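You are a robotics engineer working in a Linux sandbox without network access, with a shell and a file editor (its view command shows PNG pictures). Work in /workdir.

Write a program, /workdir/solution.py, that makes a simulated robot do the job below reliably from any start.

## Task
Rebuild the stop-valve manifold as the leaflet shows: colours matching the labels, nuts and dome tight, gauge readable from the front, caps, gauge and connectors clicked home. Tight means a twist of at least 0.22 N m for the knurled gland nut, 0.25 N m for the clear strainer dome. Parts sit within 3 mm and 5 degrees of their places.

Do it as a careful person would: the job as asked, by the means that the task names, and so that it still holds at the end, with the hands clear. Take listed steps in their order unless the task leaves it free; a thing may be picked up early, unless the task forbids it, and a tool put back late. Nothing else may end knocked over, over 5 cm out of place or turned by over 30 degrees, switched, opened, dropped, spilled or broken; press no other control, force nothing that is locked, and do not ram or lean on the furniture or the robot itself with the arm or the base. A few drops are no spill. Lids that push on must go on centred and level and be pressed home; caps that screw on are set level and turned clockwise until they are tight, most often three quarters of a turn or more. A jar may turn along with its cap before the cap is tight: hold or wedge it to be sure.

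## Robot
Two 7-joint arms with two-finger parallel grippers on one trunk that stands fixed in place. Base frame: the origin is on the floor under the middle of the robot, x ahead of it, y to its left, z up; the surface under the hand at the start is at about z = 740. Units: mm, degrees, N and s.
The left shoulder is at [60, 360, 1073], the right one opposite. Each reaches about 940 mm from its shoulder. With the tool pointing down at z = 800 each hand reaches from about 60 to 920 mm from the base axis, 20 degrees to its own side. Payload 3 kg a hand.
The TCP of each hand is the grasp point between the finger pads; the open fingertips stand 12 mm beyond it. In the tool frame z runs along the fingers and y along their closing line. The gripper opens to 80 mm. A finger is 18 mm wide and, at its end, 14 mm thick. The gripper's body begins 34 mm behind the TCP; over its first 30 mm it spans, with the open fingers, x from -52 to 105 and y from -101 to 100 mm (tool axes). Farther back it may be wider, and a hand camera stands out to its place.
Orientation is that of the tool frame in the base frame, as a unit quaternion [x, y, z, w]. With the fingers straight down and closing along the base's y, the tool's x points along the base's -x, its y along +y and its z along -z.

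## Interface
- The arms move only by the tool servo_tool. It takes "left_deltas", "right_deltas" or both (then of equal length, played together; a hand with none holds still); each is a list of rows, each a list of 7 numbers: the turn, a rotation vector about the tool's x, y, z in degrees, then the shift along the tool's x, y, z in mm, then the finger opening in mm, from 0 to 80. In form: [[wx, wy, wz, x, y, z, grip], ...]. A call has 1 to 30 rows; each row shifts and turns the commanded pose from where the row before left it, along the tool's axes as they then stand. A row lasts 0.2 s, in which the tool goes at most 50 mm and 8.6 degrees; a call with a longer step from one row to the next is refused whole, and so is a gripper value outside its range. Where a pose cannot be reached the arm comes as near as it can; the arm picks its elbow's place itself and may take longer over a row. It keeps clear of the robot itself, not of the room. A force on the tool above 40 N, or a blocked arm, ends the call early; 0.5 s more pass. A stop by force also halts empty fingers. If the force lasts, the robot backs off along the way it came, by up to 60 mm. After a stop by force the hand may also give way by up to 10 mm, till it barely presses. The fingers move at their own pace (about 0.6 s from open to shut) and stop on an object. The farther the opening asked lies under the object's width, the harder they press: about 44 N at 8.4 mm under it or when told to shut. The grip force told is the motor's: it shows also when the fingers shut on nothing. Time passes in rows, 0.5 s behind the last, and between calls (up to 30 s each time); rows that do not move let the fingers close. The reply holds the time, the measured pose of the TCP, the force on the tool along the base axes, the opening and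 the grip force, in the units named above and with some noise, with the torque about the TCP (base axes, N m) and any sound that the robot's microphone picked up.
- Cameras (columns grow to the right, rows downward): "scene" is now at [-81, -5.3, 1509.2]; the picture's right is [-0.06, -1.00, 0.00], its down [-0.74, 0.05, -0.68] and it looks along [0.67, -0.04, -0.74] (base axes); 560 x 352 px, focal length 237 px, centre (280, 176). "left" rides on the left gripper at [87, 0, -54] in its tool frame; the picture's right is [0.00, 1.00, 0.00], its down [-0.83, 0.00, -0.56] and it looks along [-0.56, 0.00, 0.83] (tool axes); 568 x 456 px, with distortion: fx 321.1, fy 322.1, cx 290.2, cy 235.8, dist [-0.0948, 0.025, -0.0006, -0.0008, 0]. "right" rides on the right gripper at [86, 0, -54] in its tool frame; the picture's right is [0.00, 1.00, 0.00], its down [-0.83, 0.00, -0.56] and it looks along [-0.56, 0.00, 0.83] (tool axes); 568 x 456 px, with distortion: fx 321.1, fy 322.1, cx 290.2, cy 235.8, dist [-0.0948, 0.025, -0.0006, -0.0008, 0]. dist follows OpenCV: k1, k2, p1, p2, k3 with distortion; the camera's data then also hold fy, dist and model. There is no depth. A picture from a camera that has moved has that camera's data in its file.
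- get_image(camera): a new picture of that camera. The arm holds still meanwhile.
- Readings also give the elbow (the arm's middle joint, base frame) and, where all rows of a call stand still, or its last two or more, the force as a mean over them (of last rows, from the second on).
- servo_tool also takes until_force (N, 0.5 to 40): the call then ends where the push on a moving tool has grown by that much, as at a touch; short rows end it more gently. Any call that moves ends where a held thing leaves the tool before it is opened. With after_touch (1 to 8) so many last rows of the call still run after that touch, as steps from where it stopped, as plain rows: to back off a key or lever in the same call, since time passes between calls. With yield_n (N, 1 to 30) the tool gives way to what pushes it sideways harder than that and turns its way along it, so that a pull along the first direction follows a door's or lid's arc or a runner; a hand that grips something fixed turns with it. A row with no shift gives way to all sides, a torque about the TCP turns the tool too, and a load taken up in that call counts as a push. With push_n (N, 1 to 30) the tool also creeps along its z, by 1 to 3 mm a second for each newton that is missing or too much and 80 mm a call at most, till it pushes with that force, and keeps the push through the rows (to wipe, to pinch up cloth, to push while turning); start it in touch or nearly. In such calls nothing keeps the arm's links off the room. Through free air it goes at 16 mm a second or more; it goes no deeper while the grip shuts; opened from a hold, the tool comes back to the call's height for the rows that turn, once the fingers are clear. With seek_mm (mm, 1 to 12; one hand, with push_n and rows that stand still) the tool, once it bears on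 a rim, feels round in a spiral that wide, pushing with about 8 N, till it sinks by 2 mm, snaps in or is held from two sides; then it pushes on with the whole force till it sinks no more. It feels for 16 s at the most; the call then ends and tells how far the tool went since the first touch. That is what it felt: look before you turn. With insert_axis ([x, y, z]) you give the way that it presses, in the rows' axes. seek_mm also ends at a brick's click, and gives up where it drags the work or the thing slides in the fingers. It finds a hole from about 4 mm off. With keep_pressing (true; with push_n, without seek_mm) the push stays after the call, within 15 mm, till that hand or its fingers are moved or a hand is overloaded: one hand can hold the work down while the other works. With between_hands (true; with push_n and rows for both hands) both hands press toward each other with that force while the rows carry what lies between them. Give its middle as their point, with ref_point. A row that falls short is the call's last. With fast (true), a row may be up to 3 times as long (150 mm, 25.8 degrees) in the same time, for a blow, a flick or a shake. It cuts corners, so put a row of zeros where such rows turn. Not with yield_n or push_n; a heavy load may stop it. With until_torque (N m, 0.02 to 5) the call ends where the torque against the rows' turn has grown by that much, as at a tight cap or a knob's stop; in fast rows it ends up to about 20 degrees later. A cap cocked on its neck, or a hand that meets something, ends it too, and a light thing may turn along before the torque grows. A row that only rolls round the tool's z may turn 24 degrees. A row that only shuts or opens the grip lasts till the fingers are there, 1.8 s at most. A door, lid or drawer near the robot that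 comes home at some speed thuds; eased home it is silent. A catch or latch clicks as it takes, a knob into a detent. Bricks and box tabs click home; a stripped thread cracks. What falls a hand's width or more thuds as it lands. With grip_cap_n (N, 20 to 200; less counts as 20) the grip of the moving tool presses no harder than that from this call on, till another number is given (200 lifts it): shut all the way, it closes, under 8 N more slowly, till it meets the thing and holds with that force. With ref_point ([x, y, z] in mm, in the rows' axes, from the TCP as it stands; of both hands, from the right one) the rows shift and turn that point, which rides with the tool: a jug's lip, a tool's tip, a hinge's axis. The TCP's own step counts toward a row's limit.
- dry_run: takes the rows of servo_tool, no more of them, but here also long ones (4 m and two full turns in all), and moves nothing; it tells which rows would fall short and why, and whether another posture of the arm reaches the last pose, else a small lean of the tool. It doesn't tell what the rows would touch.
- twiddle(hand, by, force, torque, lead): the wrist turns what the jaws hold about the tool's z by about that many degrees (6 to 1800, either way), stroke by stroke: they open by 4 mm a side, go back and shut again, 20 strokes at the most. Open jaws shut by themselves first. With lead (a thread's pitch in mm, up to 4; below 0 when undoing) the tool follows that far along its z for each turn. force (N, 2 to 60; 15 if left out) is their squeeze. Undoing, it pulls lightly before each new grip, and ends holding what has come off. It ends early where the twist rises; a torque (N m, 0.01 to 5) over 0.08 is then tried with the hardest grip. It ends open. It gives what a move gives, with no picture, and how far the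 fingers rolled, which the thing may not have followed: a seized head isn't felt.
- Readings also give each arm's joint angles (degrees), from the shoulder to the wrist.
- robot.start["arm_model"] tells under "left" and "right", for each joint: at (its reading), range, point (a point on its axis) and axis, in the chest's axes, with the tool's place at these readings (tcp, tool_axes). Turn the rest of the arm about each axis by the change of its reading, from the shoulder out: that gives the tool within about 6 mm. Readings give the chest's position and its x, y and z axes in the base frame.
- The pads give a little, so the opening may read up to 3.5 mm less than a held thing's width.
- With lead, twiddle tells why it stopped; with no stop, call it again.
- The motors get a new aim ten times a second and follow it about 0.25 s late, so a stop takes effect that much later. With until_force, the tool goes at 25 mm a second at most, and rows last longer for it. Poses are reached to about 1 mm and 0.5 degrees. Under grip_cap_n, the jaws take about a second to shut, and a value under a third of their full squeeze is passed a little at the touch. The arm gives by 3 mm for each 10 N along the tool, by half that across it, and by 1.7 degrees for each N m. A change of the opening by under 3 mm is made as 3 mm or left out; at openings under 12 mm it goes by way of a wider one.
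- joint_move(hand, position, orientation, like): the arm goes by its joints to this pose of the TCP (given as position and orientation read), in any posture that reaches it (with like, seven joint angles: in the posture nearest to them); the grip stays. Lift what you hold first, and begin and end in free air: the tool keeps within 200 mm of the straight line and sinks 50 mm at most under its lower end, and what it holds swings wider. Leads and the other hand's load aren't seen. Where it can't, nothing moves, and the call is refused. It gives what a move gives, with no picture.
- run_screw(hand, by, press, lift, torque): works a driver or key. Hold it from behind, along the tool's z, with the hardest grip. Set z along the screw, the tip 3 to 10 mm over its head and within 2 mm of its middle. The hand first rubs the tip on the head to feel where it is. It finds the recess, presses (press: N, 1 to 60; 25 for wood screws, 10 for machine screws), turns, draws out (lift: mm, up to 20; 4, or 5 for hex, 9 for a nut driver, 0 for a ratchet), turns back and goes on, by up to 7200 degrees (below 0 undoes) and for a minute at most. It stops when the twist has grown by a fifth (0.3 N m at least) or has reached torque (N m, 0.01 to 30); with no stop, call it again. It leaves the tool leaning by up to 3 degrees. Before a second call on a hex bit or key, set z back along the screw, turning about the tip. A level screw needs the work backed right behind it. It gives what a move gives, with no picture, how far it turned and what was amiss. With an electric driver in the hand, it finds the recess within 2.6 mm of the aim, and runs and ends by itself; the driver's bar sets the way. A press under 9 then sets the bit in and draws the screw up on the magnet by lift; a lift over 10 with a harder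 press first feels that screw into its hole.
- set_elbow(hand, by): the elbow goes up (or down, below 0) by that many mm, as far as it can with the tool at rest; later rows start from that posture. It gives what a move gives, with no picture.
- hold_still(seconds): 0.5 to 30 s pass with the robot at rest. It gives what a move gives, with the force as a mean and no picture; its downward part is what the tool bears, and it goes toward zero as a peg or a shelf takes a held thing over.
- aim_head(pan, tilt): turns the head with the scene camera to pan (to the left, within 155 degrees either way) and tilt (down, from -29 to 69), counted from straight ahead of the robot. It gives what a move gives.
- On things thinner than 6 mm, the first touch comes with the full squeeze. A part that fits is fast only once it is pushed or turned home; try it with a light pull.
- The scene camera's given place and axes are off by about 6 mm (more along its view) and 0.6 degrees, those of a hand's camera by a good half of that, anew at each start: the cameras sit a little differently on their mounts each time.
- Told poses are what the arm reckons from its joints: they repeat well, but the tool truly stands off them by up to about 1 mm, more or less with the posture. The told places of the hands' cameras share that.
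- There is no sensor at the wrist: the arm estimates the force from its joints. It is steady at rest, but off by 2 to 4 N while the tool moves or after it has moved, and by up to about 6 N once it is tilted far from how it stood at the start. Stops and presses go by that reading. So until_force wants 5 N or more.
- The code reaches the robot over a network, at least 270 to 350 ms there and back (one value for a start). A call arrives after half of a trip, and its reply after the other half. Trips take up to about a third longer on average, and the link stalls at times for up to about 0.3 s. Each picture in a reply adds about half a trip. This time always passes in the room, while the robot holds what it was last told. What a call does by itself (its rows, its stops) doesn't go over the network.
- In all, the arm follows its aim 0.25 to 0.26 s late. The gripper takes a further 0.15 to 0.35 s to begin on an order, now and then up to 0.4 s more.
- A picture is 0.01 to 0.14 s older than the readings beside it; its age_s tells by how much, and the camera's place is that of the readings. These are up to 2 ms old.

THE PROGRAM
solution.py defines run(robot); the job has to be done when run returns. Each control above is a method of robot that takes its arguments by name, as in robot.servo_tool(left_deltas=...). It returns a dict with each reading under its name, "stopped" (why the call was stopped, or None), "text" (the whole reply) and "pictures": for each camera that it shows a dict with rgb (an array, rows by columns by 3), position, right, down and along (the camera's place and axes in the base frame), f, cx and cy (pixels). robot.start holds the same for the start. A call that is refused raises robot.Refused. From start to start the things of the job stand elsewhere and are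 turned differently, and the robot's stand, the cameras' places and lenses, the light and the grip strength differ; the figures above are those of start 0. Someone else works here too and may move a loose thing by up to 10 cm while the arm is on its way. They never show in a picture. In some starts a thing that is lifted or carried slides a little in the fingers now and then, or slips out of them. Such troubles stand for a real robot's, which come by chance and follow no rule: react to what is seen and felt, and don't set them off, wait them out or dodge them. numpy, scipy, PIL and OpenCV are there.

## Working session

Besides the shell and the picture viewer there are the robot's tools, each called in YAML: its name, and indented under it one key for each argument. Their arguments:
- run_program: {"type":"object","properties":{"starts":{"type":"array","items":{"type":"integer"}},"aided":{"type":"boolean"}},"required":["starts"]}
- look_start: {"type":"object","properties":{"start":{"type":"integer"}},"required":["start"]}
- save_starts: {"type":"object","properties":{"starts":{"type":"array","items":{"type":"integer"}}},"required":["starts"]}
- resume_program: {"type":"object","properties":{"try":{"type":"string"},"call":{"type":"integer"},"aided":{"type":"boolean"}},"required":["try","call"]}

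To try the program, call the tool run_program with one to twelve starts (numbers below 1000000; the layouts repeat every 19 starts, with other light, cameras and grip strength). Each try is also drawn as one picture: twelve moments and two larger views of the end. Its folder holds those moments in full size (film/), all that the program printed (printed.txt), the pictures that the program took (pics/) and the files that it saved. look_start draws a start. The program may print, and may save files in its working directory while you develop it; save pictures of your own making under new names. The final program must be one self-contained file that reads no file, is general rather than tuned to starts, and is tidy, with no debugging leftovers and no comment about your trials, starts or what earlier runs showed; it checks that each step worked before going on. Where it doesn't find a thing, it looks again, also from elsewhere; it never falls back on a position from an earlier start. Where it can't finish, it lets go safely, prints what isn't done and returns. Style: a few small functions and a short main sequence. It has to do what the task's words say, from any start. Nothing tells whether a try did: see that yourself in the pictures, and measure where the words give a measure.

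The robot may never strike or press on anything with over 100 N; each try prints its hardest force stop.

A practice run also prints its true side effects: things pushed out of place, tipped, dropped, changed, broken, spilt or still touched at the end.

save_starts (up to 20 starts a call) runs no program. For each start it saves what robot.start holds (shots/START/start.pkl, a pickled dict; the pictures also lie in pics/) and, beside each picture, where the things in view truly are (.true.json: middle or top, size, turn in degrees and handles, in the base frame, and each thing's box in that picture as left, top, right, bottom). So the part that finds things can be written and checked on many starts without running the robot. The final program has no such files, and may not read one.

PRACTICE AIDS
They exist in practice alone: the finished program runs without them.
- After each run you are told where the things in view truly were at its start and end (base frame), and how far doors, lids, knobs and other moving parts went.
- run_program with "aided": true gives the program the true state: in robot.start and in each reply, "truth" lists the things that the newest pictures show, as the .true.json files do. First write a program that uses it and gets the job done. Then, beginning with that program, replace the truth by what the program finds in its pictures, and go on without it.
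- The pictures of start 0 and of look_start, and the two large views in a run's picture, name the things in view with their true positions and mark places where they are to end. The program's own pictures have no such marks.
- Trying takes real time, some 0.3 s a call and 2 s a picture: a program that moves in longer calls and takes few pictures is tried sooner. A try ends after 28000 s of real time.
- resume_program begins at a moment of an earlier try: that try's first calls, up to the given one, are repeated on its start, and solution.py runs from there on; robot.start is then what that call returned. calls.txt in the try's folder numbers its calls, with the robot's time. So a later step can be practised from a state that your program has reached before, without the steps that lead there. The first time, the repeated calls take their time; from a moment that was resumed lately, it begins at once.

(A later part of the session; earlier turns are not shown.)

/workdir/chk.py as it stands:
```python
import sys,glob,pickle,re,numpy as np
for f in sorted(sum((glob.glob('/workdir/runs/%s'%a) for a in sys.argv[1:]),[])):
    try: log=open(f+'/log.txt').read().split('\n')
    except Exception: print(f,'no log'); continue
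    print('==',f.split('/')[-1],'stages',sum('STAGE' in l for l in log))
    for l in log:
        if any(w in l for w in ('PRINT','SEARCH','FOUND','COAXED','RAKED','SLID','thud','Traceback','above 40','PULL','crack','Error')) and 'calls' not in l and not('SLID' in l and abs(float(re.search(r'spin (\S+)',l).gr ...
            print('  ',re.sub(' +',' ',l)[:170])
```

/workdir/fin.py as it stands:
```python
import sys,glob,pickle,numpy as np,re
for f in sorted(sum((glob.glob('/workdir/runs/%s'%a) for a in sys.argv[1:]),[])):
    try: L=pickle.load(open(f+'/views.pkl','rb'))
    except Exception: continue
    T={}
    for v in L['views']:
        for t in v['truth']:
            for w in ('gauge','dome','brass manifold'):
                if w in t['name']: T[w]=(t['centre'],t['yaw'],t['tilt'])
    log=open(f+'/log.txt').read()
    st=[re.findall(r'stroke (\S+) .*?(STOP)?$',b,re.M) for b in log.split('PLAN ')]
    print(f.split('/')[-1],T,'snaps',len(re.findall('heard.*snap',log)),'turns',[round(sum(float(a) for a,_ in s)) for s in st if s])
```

```bash
cd /workdir; python3 chk.py '060_*' | grep -v "slipped\|inhand\|LET GO" | cut -c1-150; python3 fin.py '060_*' | sed 's/{.*}//'
```

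```text
== 060_start215 stages 2
   [62] PRINT red cartridge: the fingers missed it
   [63] SEARCH red cartridge [918.6 282.9 765.5]
   [73] FOUND [918.2 282.6 764.9] lean 0 err [-0.8 -2.4 -2.1] #29
   [143] servo_tool {} [654. 92. 912.6] F [0.1 1.6 0. ] gap 45.5 heard: thud
   [144] SEARCH gland nut [654.1 91.6 904.5]
   [155] FOUND [619.5 130.2 753.4] lean 0 err [-0.5 0.2 -1.6] #55
   [356] servo_tool {} [ 575.7 -196.4 885.5] F [0.2 0.6 0.3] gap 50.8 heard: thud
   [357] SEARCH handwheel [ 575. -195.8 876.3]
   [371] FOUND [ 556.5 -219.8 746.7] lean 0 err [ 1.5 -0.8 0.7] #90
   [402] servo_tool {} [664.6 67.2 908.2] F [-0.8 -0.3 -0.3] gap 25.5 heard: thud
   [403] SEARCH red cap [663.9 66.9 900.2]
   [415] FOUND [614.8 104.4 752.4] lean 0 err [-1.2 -0.6 -2.6] #104
   [447] servo_tool {} [660.6 -34.1 907.3] F [-0.3 0.3 0.1] gap 25.5 heard: thud
   [448] SEARCH blue cap [660. -33.7 898.9]
   [466] FOUND [610.7 -62.2 755.7] lean 0 err [ 0.7 -0.2 0.7] #117
   [488] PULL False
   [500] PULL False
   [500] PRINT blue cap: it does not go into its port
   [528] PULL False
   [540] PULL False
   [540] PRINT blue cap: it does not go into its port
   [568] PULL False
   [580] PULL False
   [580] PRINT blue cap: it does not go into its port
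   [609] PULL False
   [621] PULL False
   [621] PRINT blue cap: it does not go into its port
   [650] PULL False
   [662] PULL False
   [662] PRINT blue cap: it does not go into its port
   [690] PULL False
   [702] PULL False
   [702] PRINT blue cap: it does not go into its port
   [730] PULL False
   [742] PULL False
   [742] PRINT blue cap: it does not go into its port
   [770] PULL False
   [782] PULL False
   [782] PRINT blue cap: it does not go into its port
   [810] PULL False
   [822] PULL False
   [822] PRINT blue cap: it does not go into its port
   [849] PULL False
   [861] PULL False
   [861] PRINT blue cap: it does not go into its port
   [889] PULL False
   [901] PULL False
   [901] PRINT blue cap: it does not go into its port
   [929] PULL False
   [941] PULL False
   [941] PRINT blue cap: it does not go into its port
   [959] servo_tool {} [547. -72.4 881.7] F [ 0.1 -0.2 -1.2] gap 0.0 heard: thud | stopped in row 3 (right hand): the held thing left the tool; the co
   [959] PRINT Not done: blue cap
   [959] SEARCH blue cap [546.4 -73.2 873.3]
   [976] FOUND [513.4 -84.9 748.8] lean 0 err [0.4 0.1 1.8] #209
   [987] SEARCH green cap [514. 109.3 858.9]
   [1000] FOUND [512.8 109.2 744.9] lean 0 err [-0.2 -0.8 -2.1] #217
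   [1067] COAXED (array([701.1, 165.7, 804.3]), 16) [700.5 166.1 793.4] lean 0 False
   [1080] SEARCH strainer [700.6 166.7 904.7]
   [1093] FOUND [751.1 218.2 755.3] lean 90 err [ 1.1 -0.8 2.3] #240
   [1093] PRINT strainer: none is seen where a hand can take it
   [1093] SEARCH strainer [751.1 218.2 755.3]
   [1103] FOUND [750.9 217.4 753.6] lean 86 err [ 0.9 -1.6 0.6] #245
   [1103] PRINT strainer: none is seen where a hand can take it
   [1103] SEARCH strainer [750.9 217.4 753.6]
   [1112] FOUND [750.9 217.6 753.6] lean 87 err [ 0.9 -1.4 0.6] #250
   [1112] PRINT strainer: none is seen where a hand can take it
   [1112] PRINT Not done: strainer
   [1112] PRINT Not done: dome
   [1124] SEARCH gauge [719.8 57.4 878.3]
   [1138] FOUND [752. 9.6 758.8] lean 9 #258
   [1187] SEARCH connector [787.6 69.3 883.2]
   [1202] FOUND [789.4 69.6 769.2] lean 0 err [-0.6 -0.4 -1.8] #275
== 060_start216 stages 0
   [224] servo_tool {} [720. 226.7 879.1] F [0. 1.2 1.4] gap 45.1 heard: thud
   [225] SEARCH gland nut [720.1 226.8 868.2]
   [236] FOUND [722.3 230.8 767.5] lean 0 err [ 0.3 -0.2 -0.5] #59
   [308] SEARCH handwheel [452.4 77.8 857. ]
   [324] FOUND [454.1 77.6 745.7] lean 0 err [ 0.1 -0.4 -0.3] #72
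   [494] SEARCH dome [796.6 289.3 882. ]
   [511] FOUND [797. 289.9 766.2] lean 0 err [ 0. -0.1 -0.8] #125
   [617] servo_tool {} [700.2 -4.6 903.5] F [0.8 0.2 0.1] gap 18.6 heard: thud
   [618] SEARCH connector [700. -4.7 883.1]
   [631] FOUND [720.3 -1.5 784.9] lean 0 err [-0.7 0.5 -0.1] #149
== 060_start217 stages 5
   [65] SEARCH red cartridge [731.1 66.7 863.7]
   [131] NOT FOUND [731.1 66.7 863.7] lean 0 err [-24.9 9.7 113.7] #55
   [131] PRINT red cartridge: none is seen where a hand can take it
   [131] SEARCH red cartridge [731.1 66.7 863.7]
   [201] NOT FOUND [731.1 66.7 863.7] lean 0 err [-24.9 9.7 113.7] #84
   [201] PRINT red cartridge: none is seen where a hand can take it
   [201] SEARCH red cartridge [731.1 66.7 863.7]
   [274] NOT FOUND [731.1 66.7 863.7] lean 0 err [-24.9 9.7 113.7] #113
   [274] PRINT red cartridge: none is seen where a hand can take it
   [274] PRINT Not done: red cartridge
   [331] PRINT Not done: gland nut
   [343] SEARCH gland nut [551.9 91.1 837.7]
   [355] FOUND [552.2 90.8 746.4] lean 0 err [ 0.2 -0.2 -0.6] #136
   [456] PRINT Not done: handwheel
   [466] servo_tool {} [ 587.4 -312.5 877.6] F [-0.7 -1.3 0.5] gap 50.7 heard: thud
   [467] SEARCH handwheel [ 586.8 -312.7 868.1]
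   [478] FOUND [ 581.7 -319.7 745.2] lean 0 err [-0.3 0.3 -0.8] #154
   [516] PRINT Not done: red cap
   [583] COAXED (array([702. , 18.4, 802.4]), 15) [701.2 17.8 789.9] lean 0 False
   [593] servo_tool {} [701.6 16.6 922.3] F [ 0.6 -0.3 2.2] gap 33.3 heard: thud
   [594] SEARCH strainer [701.4 17. 901.4]
   [607] FOUND [721.7 73.4 754.7] lean 89 err [ 0.7 -0.6 1.7] #191
   [623] SEARCH strainer [510.5 109.5 757.1]
   [634] FOUND [512. 114.1 754. ] lean 89 err [-0. 0.1 1. ] #199
   [681] SEARCH dome [868.2 143.5 830.9]
   [690] FOUND [867.7 142.4 766.2] lean 0 err [-0.3 0.4 -0.8] #214
   [697] PRINT dome: it is not where it was seen
   [697] SEARCH dome [867.8 142.5 766.2]
   [706] FOUND [951.1 131.6 766.2] lean 0 err [-0.9 -0.4 -0.8] #219
   [706] PRINT dome: none is seen where a hand can take it
   [706] SEARCH dome [951.1 131.6 766.2]
   [762] FOUND [950.9 130.9 766.2] lean 0 #243
   [762] PRINT dome: none is seen where a hand can take it
   [762] PRINT Not done: dome
   [794] SEARCH connector [ 664.3 -109.3 867.9]
   [863] NOT FOUND [ 664.3 -109.3 867.9] lean 0 err [-126.7 33.7 96.9] #281
   [882] SEARCH connector [ 664.3 -109.3 867.9]
   [953] NOT FOUND [ 664.3 -109.3 867.9] lean 0 err [21.3 2.7 78.9] #315
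   [974] SEARCH connector [ 664.3 -109.3 867.9]
   [1044] NOT FOUND [ 664.3 -109.3 867.9] lean 0 err [21.3 2.7 78.9] #349
   [1044] PRINT connector: none is seen where a hand can take it
   [1044] PRINT Not done: connector
== 060_start219 stages 3
   [104] SEARCH green cartridge [ 759.2 -164.9 878.7]
   [117] FOUND [ 877.1 -133.2 751. ] lean 88 err [-0.9 0.8 1. ] #43
   [117] PRINT green cartridge: none is seen where a hand can take it
   [117] SEARCH green cartridge [ 877.1 -133.2 751. ]
   [125] FOUND [ 877.7 -132.8 749.8] lean 89 err [-0.3 1.2 -0.2] #46
   [125] PRINT green cartridge: none is seen where a hand can take it
   [125] SEARCH green cartridge [ 877.7 -132.8 749.8]
   [132] FOUND [ 877.6 -133.3 750.3] lean 89 err [-0.4 0.7 0.3] #49
   [132] PRINT green cartridge: none is seen where a hand can take it
   [132] PRINT Not done: green cartridge
   [142] servo_tool {} [622.4 -59.3 903.6] F [0.7 0.5 0.1] gap 45.5 heard: thud
   [143] SEARCH gland nut [621.5 -59.6 896. ]
   [154] FOUND [571.2 -27.4 746.8] lean 0 err [ 0.2 0.6 -0.2] #57
   [253] PRINT Not done: gland nut
   [291] PRINT Not done: handwheel
   [331] PRINT Not done: green cap
   [361] SEARCH strainer [586.1 132.4 846.7]
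   [372] FOUND [588.4 132.4 768.3] lean 3 err [1.4 0.4 0.3] #103
   [492] SEARCH connector [ 787.6 -102.3 861.3]
   [503] FOUND [ 787.2 -102.2 771.4] lean 0 err [0.2 0.8 0.4] #131
   [559] SEARCH connector [ 769.5 -164.8 883.3]
   [570] FOUND [ 850.6 -201.1 752.2] lean 89 err [-0.4 -0.1 0.2] #149
   [587] SEARCH connector [451. -49.9 752. ]
   [599] FOUND [447.4 -46.8 751.5] lean 89 err [-0.6 0.2 0.5] #157
== 060_start220 stages 20
   [84] servo_tool {} [581.3 -77.6 892.4] F [ 1.2 0.3 -0.7] gap 21.1 heard: thud
   [85] SEARCH blue cartridge [581.2 -77.5 883.1]
   [166] FOUND [428.2 -33. 746.4] lean 89 err [-0.8 -0. -3.6] #66
   [179] SEARCH strainer [429.9 89.8 834.1]
   [193] FOUND [395.4 117.3 753.1] lean 90 err [-0.6 0.3 0.1] #74
   [241] SEARCH green cartridge [714.2 154.1 877.5]
   [252] FOUND [758.5 172.4 748.9] lean 88 err [-0.5 -0.6 -1.1] #91
   [263] SEARCH dome [532.1 -4.3 842.4]
   [276] FOUND [587.6 25.6 774.2] lean 0 err [-0.4 -0.4 -0.8] #99
   [291] SEARCH green cartridge [390.6 -90.5 749.2]
   [308] FOUND [390.8 -91.6 745.5] lean 90 err [-0.2 -0.6 -4.5] #107
   [525] SEARCH handwheel [ 555.8 -204.6 885.7]
   [536] FOUND [ 536.9 -222.2 745.5] lean 11 err [-0.1 -0.2 -4.5] #145
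   [546] servo_tool {} [ 605.1 -174.4 910.2] F [1.7 0.5 0.1] gap 50.5 heard: thud
   [547] SEARCH handwheel [ 605.3 -174. 899.7]
   [558] FOUND [ 496. -167. 741.9] lean 0 err [-0. -0. -4.1] #153
   [711] SEARCH strainer [390.6 110. 756.3]
   [723] FOUND [394.3 116.9 753. ] lean 89 err [-0.7 0.9 -0. ] #197
   [739] SEARCH strainer [390. 110.7 755.7]
   [751] FOUND [390.5 106.9 752.2] lean 89 err [-0.5 -0.1 -0.8] #205
   [767] SEARCH strainer [389.9 110.7 753.5]
   [779] FOUND [385.6 111.2 753.8] lean 89 err [-0.4 0.2 0.8] #213
   [796] SEARCH strainer [389.8 110.6 753.2]
   [808] FOUND [387.8 113.1 752.6] lean 90 err [-1.2 0.1 -0.4] #221
   [815] PRINT strainer: it is not where it was seen
   [815] SEARCH strainer [388. 113.4 752.6]
   [827] FOUND [388. 113.1 752.4] lean 89 err [-1. 0.1 -0.6] #228
   [843] SEARCH strainer [390.1 30.1 753.7]
   [855] FOUND [390.1 31.8 752.4] lean 87 err [-0.9 -0.2 -0.6] #236
   [871] SEARCH strainer [390.3 -49.4 753.3]
   [890] FOUND [390.4 -50.3 749.5] lean 88 err [ 0.4 -0.3 -3.5] #244
   [904] SEARCH strainer [389.6 30.4 751.1]
   [919] FOUND [389.3 28.9 752.2] lean 89 err [-0.7 -0.1 -0.8] #252
   [936] SEARCH strainer [390.3 110.1 750.6]
   [950] FOUND [389.9 109.4 752.5] lean 90 err [-1.1 0.4 -0.5] #260
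   [966] SEARCH strainer [389.6 110.7 752.1]
   [978] FOUND [388.4 111.7 752.6] lean 89 err [-0.6 0.7 -0.4] #268
   [1077] SEARCH gauge [667. -91.4 879.1]
   [1088] FOUND [ 686.7 -138. 761.9] lean 52 #290
   [1098] SEARCH connector [736. -93.8 857.7]
   [1111] FOUND [736.2 -94. 767.5] lean 0 err [ 0.2 0. -3.5] #298
   [1163] SEARCH gauge [649. -48.6 796.8]
   [1175] FOUND [652.9 -48.2 790.2] lean 0 #315
   [1185] PULL False
   [1200] SEARCH gauge [652.4 -49.2 799.3]
   [1211] FOUND [650.4 -47.1 789.1] lean 0 #326
   [1222] PULL False
060_start215  snaps 6 turns [1104, 1108, 1100]
060_start216  snaps 7 turns [1232, 1119, 1368, 1104]
060_start217  snaps 5 turns [1110, 1128]
060_start219  snaps 6 turns [1118, 1135, 1098]
060_start220  snaps 7 turns [1122, 1116, 1135, 1098]
```

```bash
cd /workdir; ls; wc -l src/*.py; cat build.py dev.sh
```

```text
__pycache__
a.txt
b.txt
ba.py
benches
build.py
c1.py
c2.py
c3.py
c4.py
c5.py
chk.py
cols.pkl
cont.sh
crop.py
data.py
deta.pkl
detb.pkl
dev.py
dev.sh
drops.py
e1.py
e10.py
e11.py
e12.py
e13.py
e14.py
e2.py
e3.py
e4.py
e5.py
e6.py
e7.py
e8.py
e9.py
ed.py
exp.sh
exphead.py
fin.py
fitdims.py
gal.py
h1.py
harness.py
hooks.py
k1.py
k10.py
k11.py
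k12.py
k2.py
k3.py
k4.py
k5.py
k6.py
k7.py
k8.py
k8a.txt
k8b.txt
k9.py
k9a.txt
lg.sh
lib.py
m1.py
m2.py
m3.py
m4.py
means.pkl
mock.py
mont.py
mounts.pkl
mounts2.pkl
pics
runs
shades.pkl
shots
sol.py
solution.py
src
src_v1
st.py
st2.py
start0
t1.py
t2.py
t3.py
t30.py
t31.py
t32.py
t33.py
t34.py
t35.py
t36.py
t37.py
t38.py
t4.py
t40.py
t41.py
t42.py
t43.py
t44.py
t45.py
t46.py
t47.py
t48.py
t49.py
t5.py
t50.py
t51.py
t52.py
t53.py
t54.py
t55.py
t56.py
t57.py
t58.py
t59.py
t6.py
t60.py
tab.py
truths.pkl
v1.py
v2.py
variant.txt
  101 src/a_head.py
  163 src/b_view.py
  183 src/c_shapes.py
  104 src/d_match.py
   52 src/d_search.py
  120 src/e_room.py
  221 src/f_arm.py
  234 src/g_plan.py
  186 src/h_bench.py
  291 src/i_job.py
 1655 total
import glob,sys
src=''.join(open(f).read() for f in sorted(glob.glob('/workdir/src/*.py')))
open('/workdir/sol.py','w').write(src.rstrip('\n')+'\n')
#!/bin/bash
cd /workdir; python3 build.py; python3 - <<'X'
h=open('harness.py').read().replace("exec(open('/workdir/hooks.py').read())\n",open('hooks.py').read())
open('solution.py','w').write(open('sol.py').read()+h)
X
python3 -m py_compile solution.py && echo built
```

```bash
cd /workdir; cat src/a_head.py src/b_view.py src/c_shapes.py
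```

```text
"""Rebuilds the stop-valve manifold: finds the parts with the hand cameras and fits them in the leaflet's order."""
import itertools
from dataclasses import dataclass, field, replace
from functools import cache, cached_property, lru_cache

import cv2
import numpy as np
from numpy.linalg import norm
from scipy import ndimage
from scipy.optimize import least_squares
from scipy.spatial.distance import cdist
from scipy.spatial.transform import Rotation

TABLE = 740.0
UP = np.array([0.0, 0.0, 1.0])
MOUNT_PLACE = np.array([86.8, 0.0, -53.6])
MOUNT_TURN = Rotation.from_euler("xyz", [-34.27, 0, 90], degrees=True).as_matrix()
AREA = (260, 1100, -600, 600)
CELL = 2.0


def unit(v):
    return v / (norm(v, axis=-1, keepdims=True) + 1e-12)


def turn(vector):
    """The matrix of a rotation vector in degrees."""
    return Rotation.from_rotvec(vector, degrees=True).as_matrix()


def heading(vector):
    return np.degrees(np.arctan2(vector[1], vector[0]))


def wrap(angle, period=360):
    return (angle + period / 2) % period - period / 2


def attitude(yaw, tilt, bank=0.0):
    """The tool pointing down, banked about its x, tilted so that its camera sinks, then turned about the vertical."""
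    (cy, ct, cb), (sy, st, sb) = np.cos(np.radians([yaw, tilt, bank])), np.sin(np.radians([yaw, tilt, bank]))
    unbanked = np.array([[-cy * ct, -sy, cy * st], [-sy * ct, cy, sy * st], [-st, 0, -ct]])
    return unbanked @ np.array([[1, 0, 0], [0, cb, -sb], [0, sb, cb]])


def sample(image, pixels):
    """Bilinear samples of an image at an array of pixel positions."""
    flat = pixels.reshape(-1, 2).astype(np.float32)
    flat = np.resize(flat, (-(-len(flat) // 512), 512, 2))
    values = cv2.remap(image, flat, None, cv2.INTER_LINEAR, borderMode=cv2.BORDER_REPLICATE)
    return values.reshape(-1, *image.shape[2:])[:pixels.size // 2].reshape(pixels.shape[:-1] + image.shape[2:])


def ground(area, cell, height):
    """The middles of a level grid's cells; rows run along x."""
    x, y = (np.arange(low + cell / 2, high, cell) for low, high in (area[:2], area[2:]))
    return np.stack(np.broadcast_arrays(x[:, None], y, height), -1)


def box(low, high, spacing):
    """Points on the faces of a box."""
    axes = [np.linspace(a, b, int(np.ceil(abs(b - a) / spacing)) + 1) for a, b in zip(low, high)]
    points = np.stack(np.meshgrid(*axes), -1).reshape(-1, 3)
    return points[np.any((points == low) | (points == high), 1)]


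@dataclass
class Pose:
    pos: np.ndarray
    rot: np.ndarray = field(default_factory=lambda: np.eye(3))

    @property
    def lean(self):
        return np.degrees(np.arccos(np.clip(self.rot[2, 2], -1, 1)))

    def apply(self, points):
        return self.pos + np.asarray(points, float) @ self.rot.T

    def local(self, points):
        return (points - self.pos) @ self.rot

    def outer(self, pose):
        """A pose given in this one's axes, in the base frame."""
        return Pose(self.apply(pose.pos), self.rot @ pose.rot)

    def inner(self, pose):
        """A pose given in the base frame, in this one's axes."""
        return Pose(self.local(pose.pos), self.rot.T @ pose.rot)

    def shifted(self, shift):
        return Pose(self.pos + shift, self.rot)

    def moved(self, step, pivot):
        """Turned by the rotation vector step[3:] about one of its own points, and shifted by step[:3]."""
        rot = turn(step[3:]) @ self.rot
        return Pose(self.apply(pivot) + step[:3] - rot @ pivot, rot)

    def plumbed(self):
        """With its axis, which is nearly plumb, made wholly so."""
        return Pose(self.pos, turn(np.degrees(np.cross(self.rot[:, 2], UP * self.rot[2, 2]))) @ self.rot)


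# ---------------------------------------------------------------- cameras

def tones_of(balanced):
    """Brightness and two colour differences of a picture that is balanced against white paper."""
    mix = np.float32([[0.25, 0.3, 0.15], [1, -1, 0], [0.4, 0.5, -0.9]])
    return cv2.GaussianBlur(cv2.transform(balanced, mix), (0, 0), 0.8)


def edges_of(tones, mask):
    """Edge strength, up to 1, along the doubled angle of the edge's normal."""
    across, down = (cv2.Sobel(tones, -1, *order, scale=1 / 8) for order in ((1, 0), (0, 1)))
    xx, yy, xy = (np.einsum("ijk,ijk->ij", a, b) for a, b in ((across, across), (down, down), (across, down)))
    gain = mask / (xx + yy + (0.004 + 0.025 * tones[..., 0]) ** 2)
    return cv2.merge([(xx - yy) * gain, 2 * xy * gain])


def shades_of(balanced):
    red, green, blue = cv2.split(cv2.GaussianBlur(balanced, (0, 0), 1.0) + 0.04)
    return np.log(cv2.merge([red / green, blue / green, (red + green + blue) / 3]))


def likeness(shades, colour):
    """How much shades look like a colour, from 0 to 1."""
    means, spreads = np.float32(COLOURS[colour]).reshape(2, 3)
    return np.exp(np.square(shades - means) @ (-0.5 / spreads ** 2))


class View:
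    """A hand camera's picture with the tool's pose; the mount (shift, turn) corrects the camera's seat."""

    def __init__(self, picture, tool, gap, mount, white, hidden=()):
        self.picture, self.rgb, self.tool, self.gap = picture, picture["rgb"], tool, gap
        self.white, self.hidden = white, hidden
        self.focal = np.array([picture["f"], picture["fy"]])
        self.centre = np.array([picture["cx"], picture["cy"]])
        self.dist = np.asarray(picture["dist"], float)
        self.seat(mount)

    def seat(self, mount):
        self.mount = mount
        self.pos = self.tool.apply(MOUNT_PLACE + mount[:3])
        self.rot = self.tool.rot @ MOUNT_TURN @ turn(mount[3:])

    def without(self, *clouds):
        """The same view afresh, with what the clouds of points enclose masked out."""
        return View(self.picture, self.tool, self.gap, self.mount, self.white, clouds)

    def project(self, points):
        local = (points - self.pos) @ self.rot
        flat = np.clip(local[..., :2] / np.maximum(local[..., 2:], 1.0), -3, 3)
        square = np.sum(flat * flat, -1, keepdims=True)
        k1, k2, p1, p2, _ = self.dist
        gain = 1 + k1 * square + k2 * square ** 2 + 2 * (flat @ [p2, p1])[..., None]
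        return (flat * gain + square * [p2, p1]) * self.focal + self.centre

    def faces(self, points):
        return unit(points - self.pos) @ self.rot[:, 2] > 0.6

    def bearings(self, pixels):
        """Unit rays through pixels, in the camera's axes."""
        flat = cv2.undistortPoints(((pixels - self.centre) / self.focal)[:, None], np.eye(3), self.dist)[:, 0]
        return unit(np.c_[flat, np.ones(len(flat))])

    @cached_property
    def tones(self):
        return tones_of(np.float32(self.rgb / self.white))

    @cached_property
    def edges(self):
        return edges_of(self.tones, self.mask)

    @cached_property
    def shades(self):
        return shades_of(np.float32(self.rgb / self.white))

    @cached_property
    def masked(self):
        return np.uint8(np.dstack([self.rgb * self.mask[..., None], 255 * self.mask]))

    @cached_property
    def mask(self):
        """Where the picture shows the room and not the fingers."""
        mask = np.zeros(self.rgb.shape[:2], np.float32)
        mask[3:-3, 3:-3] = 1
        sections = [(11, 0, 14), (-6, 0, 15), (-6, 8, 15), (-23, 15, 27), (-24, 13, 28), (-36, 13, 28)]
        corners = np.array([[(x, self.gap / 2 + y, z) for y in span for x in (-10, 10)] for z, *span in sections])
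        fingers = [self.tool.apply(np.concatenate(pair) * (1, side, 1))
                   for side in (1, -1) for pair in zip(corners, corners[1:])]
        for points in (*fingers, *self.hidden):
            cv2.fillConvexPoly(mask, cv2.convexHull(self.project(points).astype(np.int32)), 0)
        return cv2.erode(mask, np.ones((5, 5)))


def match_views(views):
    """Feature matches between all pairs of views, as (view indices, view indices, rays, rays)."""
    sift = cv2.SIFT_create(1200, contrastThreshold=0.015, enable_precise_upscale=True)
    found = [sift.detectAndCompute(cv2.cvtColor(v.rgb, cv2.COLOR_RGB2GRAY), v.mask.astype(np.uint8))
             for v in views]
    rays = [v.bearings(np.array([p.pt for p in points])) for v, (points, _) in zip(views, found)]
    matches = []
    for i, j in itertools.combinations(range(len(views)), 2):
        good = [a for a, b in cv2.BFMatcher().knnMatch(found[i][1], found[j][1], k=2) if a.distance < 0.7 * b.distance]
        matches += [(i, j, rays[i][m.queryIdx], rays[j][m.trainIdx]) for m in good[:80] if len(good) > 12]
    return [np.array(column) for column in zip(*matches)]


def pad_shift(views, mount):
    """The camera's shift on its mount, from the edges of the open finger pads in the mean picture."""
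    view = views[0]
    grey = cv2.GaussianBlur(np.sqrt(np.mean([v.rgb for v in views], (0, 3)), dtype=np.float32), (0, 0), 0.7)
    lines = [((9, 49.3, -3.5), (9, 49.3, 8), (0, 1, 0)), ((6, 48.55, -5.5), (-7, 48.55, -5.5), (0, 1, 0)),
             ((-9, 48, -5.44), (-9, 43, -5.44), (0, 0, -1)), ((9, 43, 9.27), (9, 48, 9.27), (0, 0, 1))]
    lines = np.concatenate([lines, np.multiply(lines, [1, -1, 1])]) @ view.tool.rot.T
    ends = view.tool.pos + lines[:, :2]

    def pixels(shift):
        view.seat(np.r_[shift, mount[3:]])
        return view.project(np.linspace(ends[:, 0], ends[:, 1], 8))

    shift = np.zeros(3)
    for reach in (32, 14, 6, 3):
        spots = pixels(shift)
        normal = unit(spots[-1] - spots[0])[:, ::-1] * [1, -1]
        normal *= np.sign(np.sum(normal * (view.project(ends[:, 0] + lines[:, 2]) - spots[0]), 1, keepdims=True))
        steps = np.arange(-reach, reach + 0.1, 0.25)
        profile = sample(grey, spots[:, :, None] + normal[:, None] * steps[:, None]).mean(0)
        rise = np.gradient(profile, axis=1)
        weight = np.maximum(rise - 0.6 * rise.max(1, keepdims=True), 1e-9)
        goal = spots + normal * (weight @ steps / weight.sum(1))[:, None]
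        shift = least_squares(lambda s: np.sum((pixels(s) - goal) * normal, -1).ravel(), shift, loss="soft_l1").x
    return shift


def calibrate(views):
    """The mount of the camera that took the views: its turn from their parallax, its shift from the fingers."""
    first, second, rays, other_rays = match_views(views)

    def misses(mount):
        for view in views:
            view.seat(mount)
        pos, rot = np.array([v.pos for v in views]), np.array([v.rot for v in views])
        a, b = np.einsum("nij,nj->ni", rot[first], rays), np.einsum("nij,nj->ni", rot[second], other_rays)
        base = unit(pos[second] - pos[first])
        spread = np.hypot(norm(np.cross(base, a), axis=1), norm(np.cross(base, b), axis=1))
        return views[0].focal[0] * np.sum(np.cross(a, b) * base, 1) / spread

    mount = np.zeros(6)
    for scale in (2.0, 0.3):
        mount[:3] = pad_shift(views, mount)
        mount[3:] = least_squares(lambda t: misses(np.r_[mount[:3], t]), mount[3:], loss="cauchy", f_scale=scale).x
    mount[:3] = pad_shift(views, mount)
    for view in views:
        view.seat(mount)
    return mount


def paper_white(views):
    """The colour of the bright, plain things in the views."""
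    pixels = np.concatenate([view.rgb[::4, ::4][view.mask[::4, ::4] > 0] for view in views])
    low, high = np.percentile(pixels.min(1), [90, 98])
    return pixels[(pixels.min(1) >= low) & (pixels.min(1) <= high)].mean(0)


# ---------------------------------------------------------------- shapes

# colour: log(red/green), log(blue/green), log brightness against white paper; then their spreads
COLOURS = {
    "red": (1.02, -0.1, -1.15, 0.28, 0.14, 0.6), "blue": (-0.35, 0.59, -1.05, 0.16, 0.14, 0.6),
    "green": (-0.6, -0.52, -1.25, 0.2, 0.15, 0.6), "orange": (0.72, -0.68, -1.0, 0.1, 0.14, 0.5),
    "brass": (0.23, -0.82, -0.82, 0.1, 0.22, 0.6), "black": (0.04, 0.0, -1.47, 0.08, 0.08, 0.32),
    "steel": (0.05, -0.03, -0.95, 0.1, 0.12, 0.55), "white": (0.0, 0.0, -0.35, 0.06, 0.07, 0.45),
    "clear": (-0.2, 0.15, -0.68, 0.1, 0.08, 0.5), "sheen": (-0.2, 0.15, -0.55, 0.08, 0.07, 0.5),
    "dark": (0.1, -0.1, -2.1, 0.3, 0.3, 0.55),
}


@dataclass(frozen=True)
class Ring:
    """A tube about an upright axis through (x, y). A body is a tuple of them; those not drawn only hide others."""
    bottom: float
    top: float
    outer: float
    inner: float
    colour: str
    x: float = 0.0
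    y: float = 0.0
    lobes: float = 0.0
    drawn: bool = True

    def at(self, angles, radius, z):
        if radius == self.outer:
            radius = radius - self.lobes * np.cos(8 * angles)
        return np.stack(np.broadcast_arrays(self.x + radius * np.cos(angles), self.y + radius * np.sin(angles), z), -1)

    def holds(self, points):
        x, y = points[..., 0] - self.x, points[..., 1] - self.y
        radius = np.hypot(x, y)
        outer = self.outer - self.lobes * np.cos(8 * np.arctan2(y, x)) if self.lobes else self.outer
        return ((radius < outer - 0.1) & (radius >= self.inner * 1.01)
                & (points[..., 2] > self.bottom + 0.05) & (points[..., 2] < self.top - 0.05))


def in_sight(body, points, eye):
    """Which points of a body the eye sees past the body itself."""
    path = points[:, None] + unit(eye - points)[:, None] * np.geomspace(0.8, 90, 30)[:, None]
    return ~np.any([ring.holds(path).any(1) for ring in body], 0)


def outline(body, eye):
    """Points and directions of the edges at which the eye sees past a body's rings, in the body's axes."""
    points, tangents = [], []
    for ring in (ring for ring in body if ring.drawn):
        spots, ways = [], []
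        for radius, z in itertools.product({ring.outer, ring.inner} - {0}, (ring.bottom, ring.top)):
            angles = np.linspace(0, 2 * np.pi, 8 * int(2 + radius / 4), endpoint=False)
            spots.append(ring.at(angles, radius, z))
            ways.append(ring.at(angles + 0.02, radius, z) - ring.at(angles - 0.02, radius, z))
        towards = eye[:2] - (ring.x, ring.y)
        if norm(towards) > 2 * ring.outer:
            for side in (1, -1):
                angle = np.arctan2(towards[1], towards[0]) + side * np.arccos(ring.outer / norm(towards))
                spots.append(ring.at(angle, ring.outer, np.arange(ring.bottom + 1.5, ring.top - 1, 2.5)))
                ways.append(np.tile(UP, (len(spots[-1]), 1)))
        spots, ways = np.concatenate(spots), np.concatenate(ways)
        beyond = spots + 1.2 * unit(spots - eye)
        crease = np.any([other.holds(beyond) for other in body if other.colour == ring.colour], 0)
        points.append(spots[~crease])
        tangents.append(ways[~crease])
    points, tangents = np.concatenate(points), unit(np.concatenate(tangents))
    seen = in_sight(body, points, eye)
    return points[seen], tangents[seen]


def skin(body, eye):
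    """For each colour of a body, points well within the faces that the eye sees."""
    patches = {}
    angles = np.arange(12) * np.pi / 6
    for ring in (ring for ring in body if ring.drawn):
        radii = (ring.outer + ring.inner) / 2, max(ring.outer - 2, (ring.outer + ring.inner) / 2)
        points = [ring.at(angles, radius - 0.01, z) for radius in radii for z in (ring.bottom, ring.top)]
        facing = [np.full(12, abs(unit(eye)[2]) > 0.3)] * 4
        for z in np.arange(ring.bottom + 4, ring.top - 2, 6):
            points.append(ring.at(angles, ring.outer, z))
            facing.append(np.c_[np.cos(angles), np.sin(angles)] @ unit(eye)[:2] > 0.35)
        points = np.concatenate(points)[np.concatenate(facing)]
        patches.setdefault(ring.colour, []).append(points[in_sight(body, points, eye)])
    return {colour: np.concatenate(points) for colour, points in patches.items() if sum(map(len, points))}


@cache
def shell(body, spacing):
    """Points all over the outside of a body."""
    points = []
    for ring in body:
        angles = np.linspace(0, 2 * np.pi, int(7 * ring.outer / spacing) + 4)
        points += [ring.at(angles, ring.outer, z) for z in np.arange(ring.bottom, ring.top, spacing)]
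        points += [ring.at(angles, radius, z) for radius in np.arange(ring.outer, ring.inner, -spacing)
                   for z in (ring.bottom, ring.top)]
    return np.concatenate(points)


# ---------------------------------------------------------------- the parts and the manifold

@dataclass(frozen=True)
class Kind:
    """A kind of part. Heights count from its foot, that of the seat from the table."""
    name: str
    body: tuple
    grips: tuple            # height of the pads' middle, and the part's width there
    seat: float             # where its foot ends up
    travel: float = 0.0     # the last stretch, over which it is screwed or pressed home
    screws: bool = False
    clicks: bool = False
    period: float = 0.0     # the turn after which it looks the same, if it is not round
    wall: float = 0.0       # the radius of the pads' middle, if it is taken by its wall
    reversible: bool = False

    @property
    def height(self):
        return self.body[-1].top

    @property
    def middle(self):
        return np.array([0, 0, self.height / 2])

    @property
    def tall(self):
        return self.height > 40


def cartridge(colour):
    body = (Ring(0.8, 20.3, 9.8, 0, colour), Ring(20.3, 35, 6.8, 0, colour), Ring(35, 45.6, 4.9, 0, "brass"),
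            Ring(45.6, 53.6, 3.4, 0, "brass"))
    return Kind(f"{colour} cartridge", body, ((33, 14), (46, 10)), 46)


def cap(colour):
    body = Ring(0.6, 9, 9.3, 3.8, colour), Ring(9, 12.9, 9.3, 0, colour)
    return Kind(f"{colour} cap", body, ((12, 19),), 92.5, travel=2, clicks=True)


NUT = Kind("gland nut", (Ring(0.8, 12, 18.5, 14.5, "brass"), Ring(12, 14.8, 18.5, 7.3, "brass")),
           ((13, 38),), 55, travel=5, screws=True)
WHEEL = Kind("handwheel", (Ring(1.5, 10.7, 21, 4.9, "black", lobes=0.7),), ((11, 44),), 80, period=45, reversible=True)
SEAL = Kind("sealing ring", (Ring(0.1, 7.9, 25.9, 19.7, "orange"),), ((12.5, 8),), 46,
            travel=19, wall=21.8, reversible=True)
STRAINER = Kind("strainer", (Ring(0, 0.2, 9.7, 0, "dark"), Ring(1, 55, 12.7, 0, "steel"),
                             Ring(55.8, 56, 9.7, 0, "dark")), ((45, 26),), 46, reversible=True)
DOME = Kind("dome", (Ring(0.8, 16.1, 25.6, 23.6, "clear"), Ring(16.2, 16.5, 25.7, 23.6, "sheen"),
                     Ring(1, 49.5, 23.4, 0, "dark", drawn=False), Ring(50, 50.3, 19.6, 0, "sheen"),
                     Ring(16.6, 53, 23.7, 23.5, "clear")), ((40, 47.5), (29, 47.5)), 54, travel=6, screws=True)
LYING_DOME = Ring(0.8, 16.1, 25.6, 0, "clear"), Ring(16.6, 52, 23.7, 0, "clear")
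GAUGE = Kind("gauge", (Ring(0.5, 14, 6, 0, "brass"), Ring(14, 24, 8.5, 0, "brass"), Ring(24, 41.6, 19.7, 0, "steel"),
                       Ring(41.6, 42.4, 18.1, 0, "white")), ((36, 40), (42, 40)), 32, travel=5, clicks=True, period=360)
CONNECTOR = Kind("connector", (Ring(0.5, 14.7, 7.4, 2.7, "white"), Ring(14.7, 26.9, 11.4, 2.7, "white"),
                               Ring(26.9, 48.8, 5.5, 2.7, "white")), ((41, 12),), 24, travel=9.5, clicks=True)

# The manifold's axes start on the table under its first valve: x away from the labels, y toward the strainer.
VALVES = [(0, y) for y in (0, -66, -132)]
OUTLETS = [(-58, y) for _, y in VALVES]
BOWL, SOCKET = (0, 130), (0, 63)
PORTS = (*(Ring(46, 65, 14.2, 10.4, "brass", *port) for port in VALVES),
         *(Ring(14, 37, 12.5, 8, "brass", *port) for port in OUTLETS),
         Ring(46, 65, 19.2, 13.7, "brass", *BOWL), Ring(34, 45.5, 14, 6.5, "brass", *SOCKET))
BLOCKS = [((-97, -175, 0), (38, 175, 8)), ((-18, -154, 8), (18, 160, 46)), ((-11, 160, 8), (11, 178, 40)),
          *(((x, y - 9, 8), (0, y + 9, 30)) for x, y in OUTLETS)]
CASTING = np.concatenate([*(box(*block, 1.4) for block in BLOCKS), shell((Ring(8, 46, 28, 0, "brass", *BOWL),), 1.4)])


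def leaflet(colours):
    """The parts and their ports in the leaflet's order, given the colours of the three labels."""
    return [*zip(map(cartridge, colours), VALVES), *((NUT, port) for port in VALVES),
            *((WHEEL, port) for port in VALVES), *zip(map(cap, colours), VALVES),
            (SEAL, BOWL), (STRAINER, BOWL), (DOME, BOWL), (GAUGE, SOCKET), *((CONNECTOR, port) for port in OUTLETS)]


def seated(kind, port):
    """A part's body on its seat, in the manifold's axes."""
    return tuple(replace(ring, bottom=ring.bottom + kind.seat, top=ring.top + kind.seat, x=port[0], y=port[1])
                 for ring in kind.body)


def hiding(body):
    return tuple(replace(ring, drawn=False) for ring in body)
```

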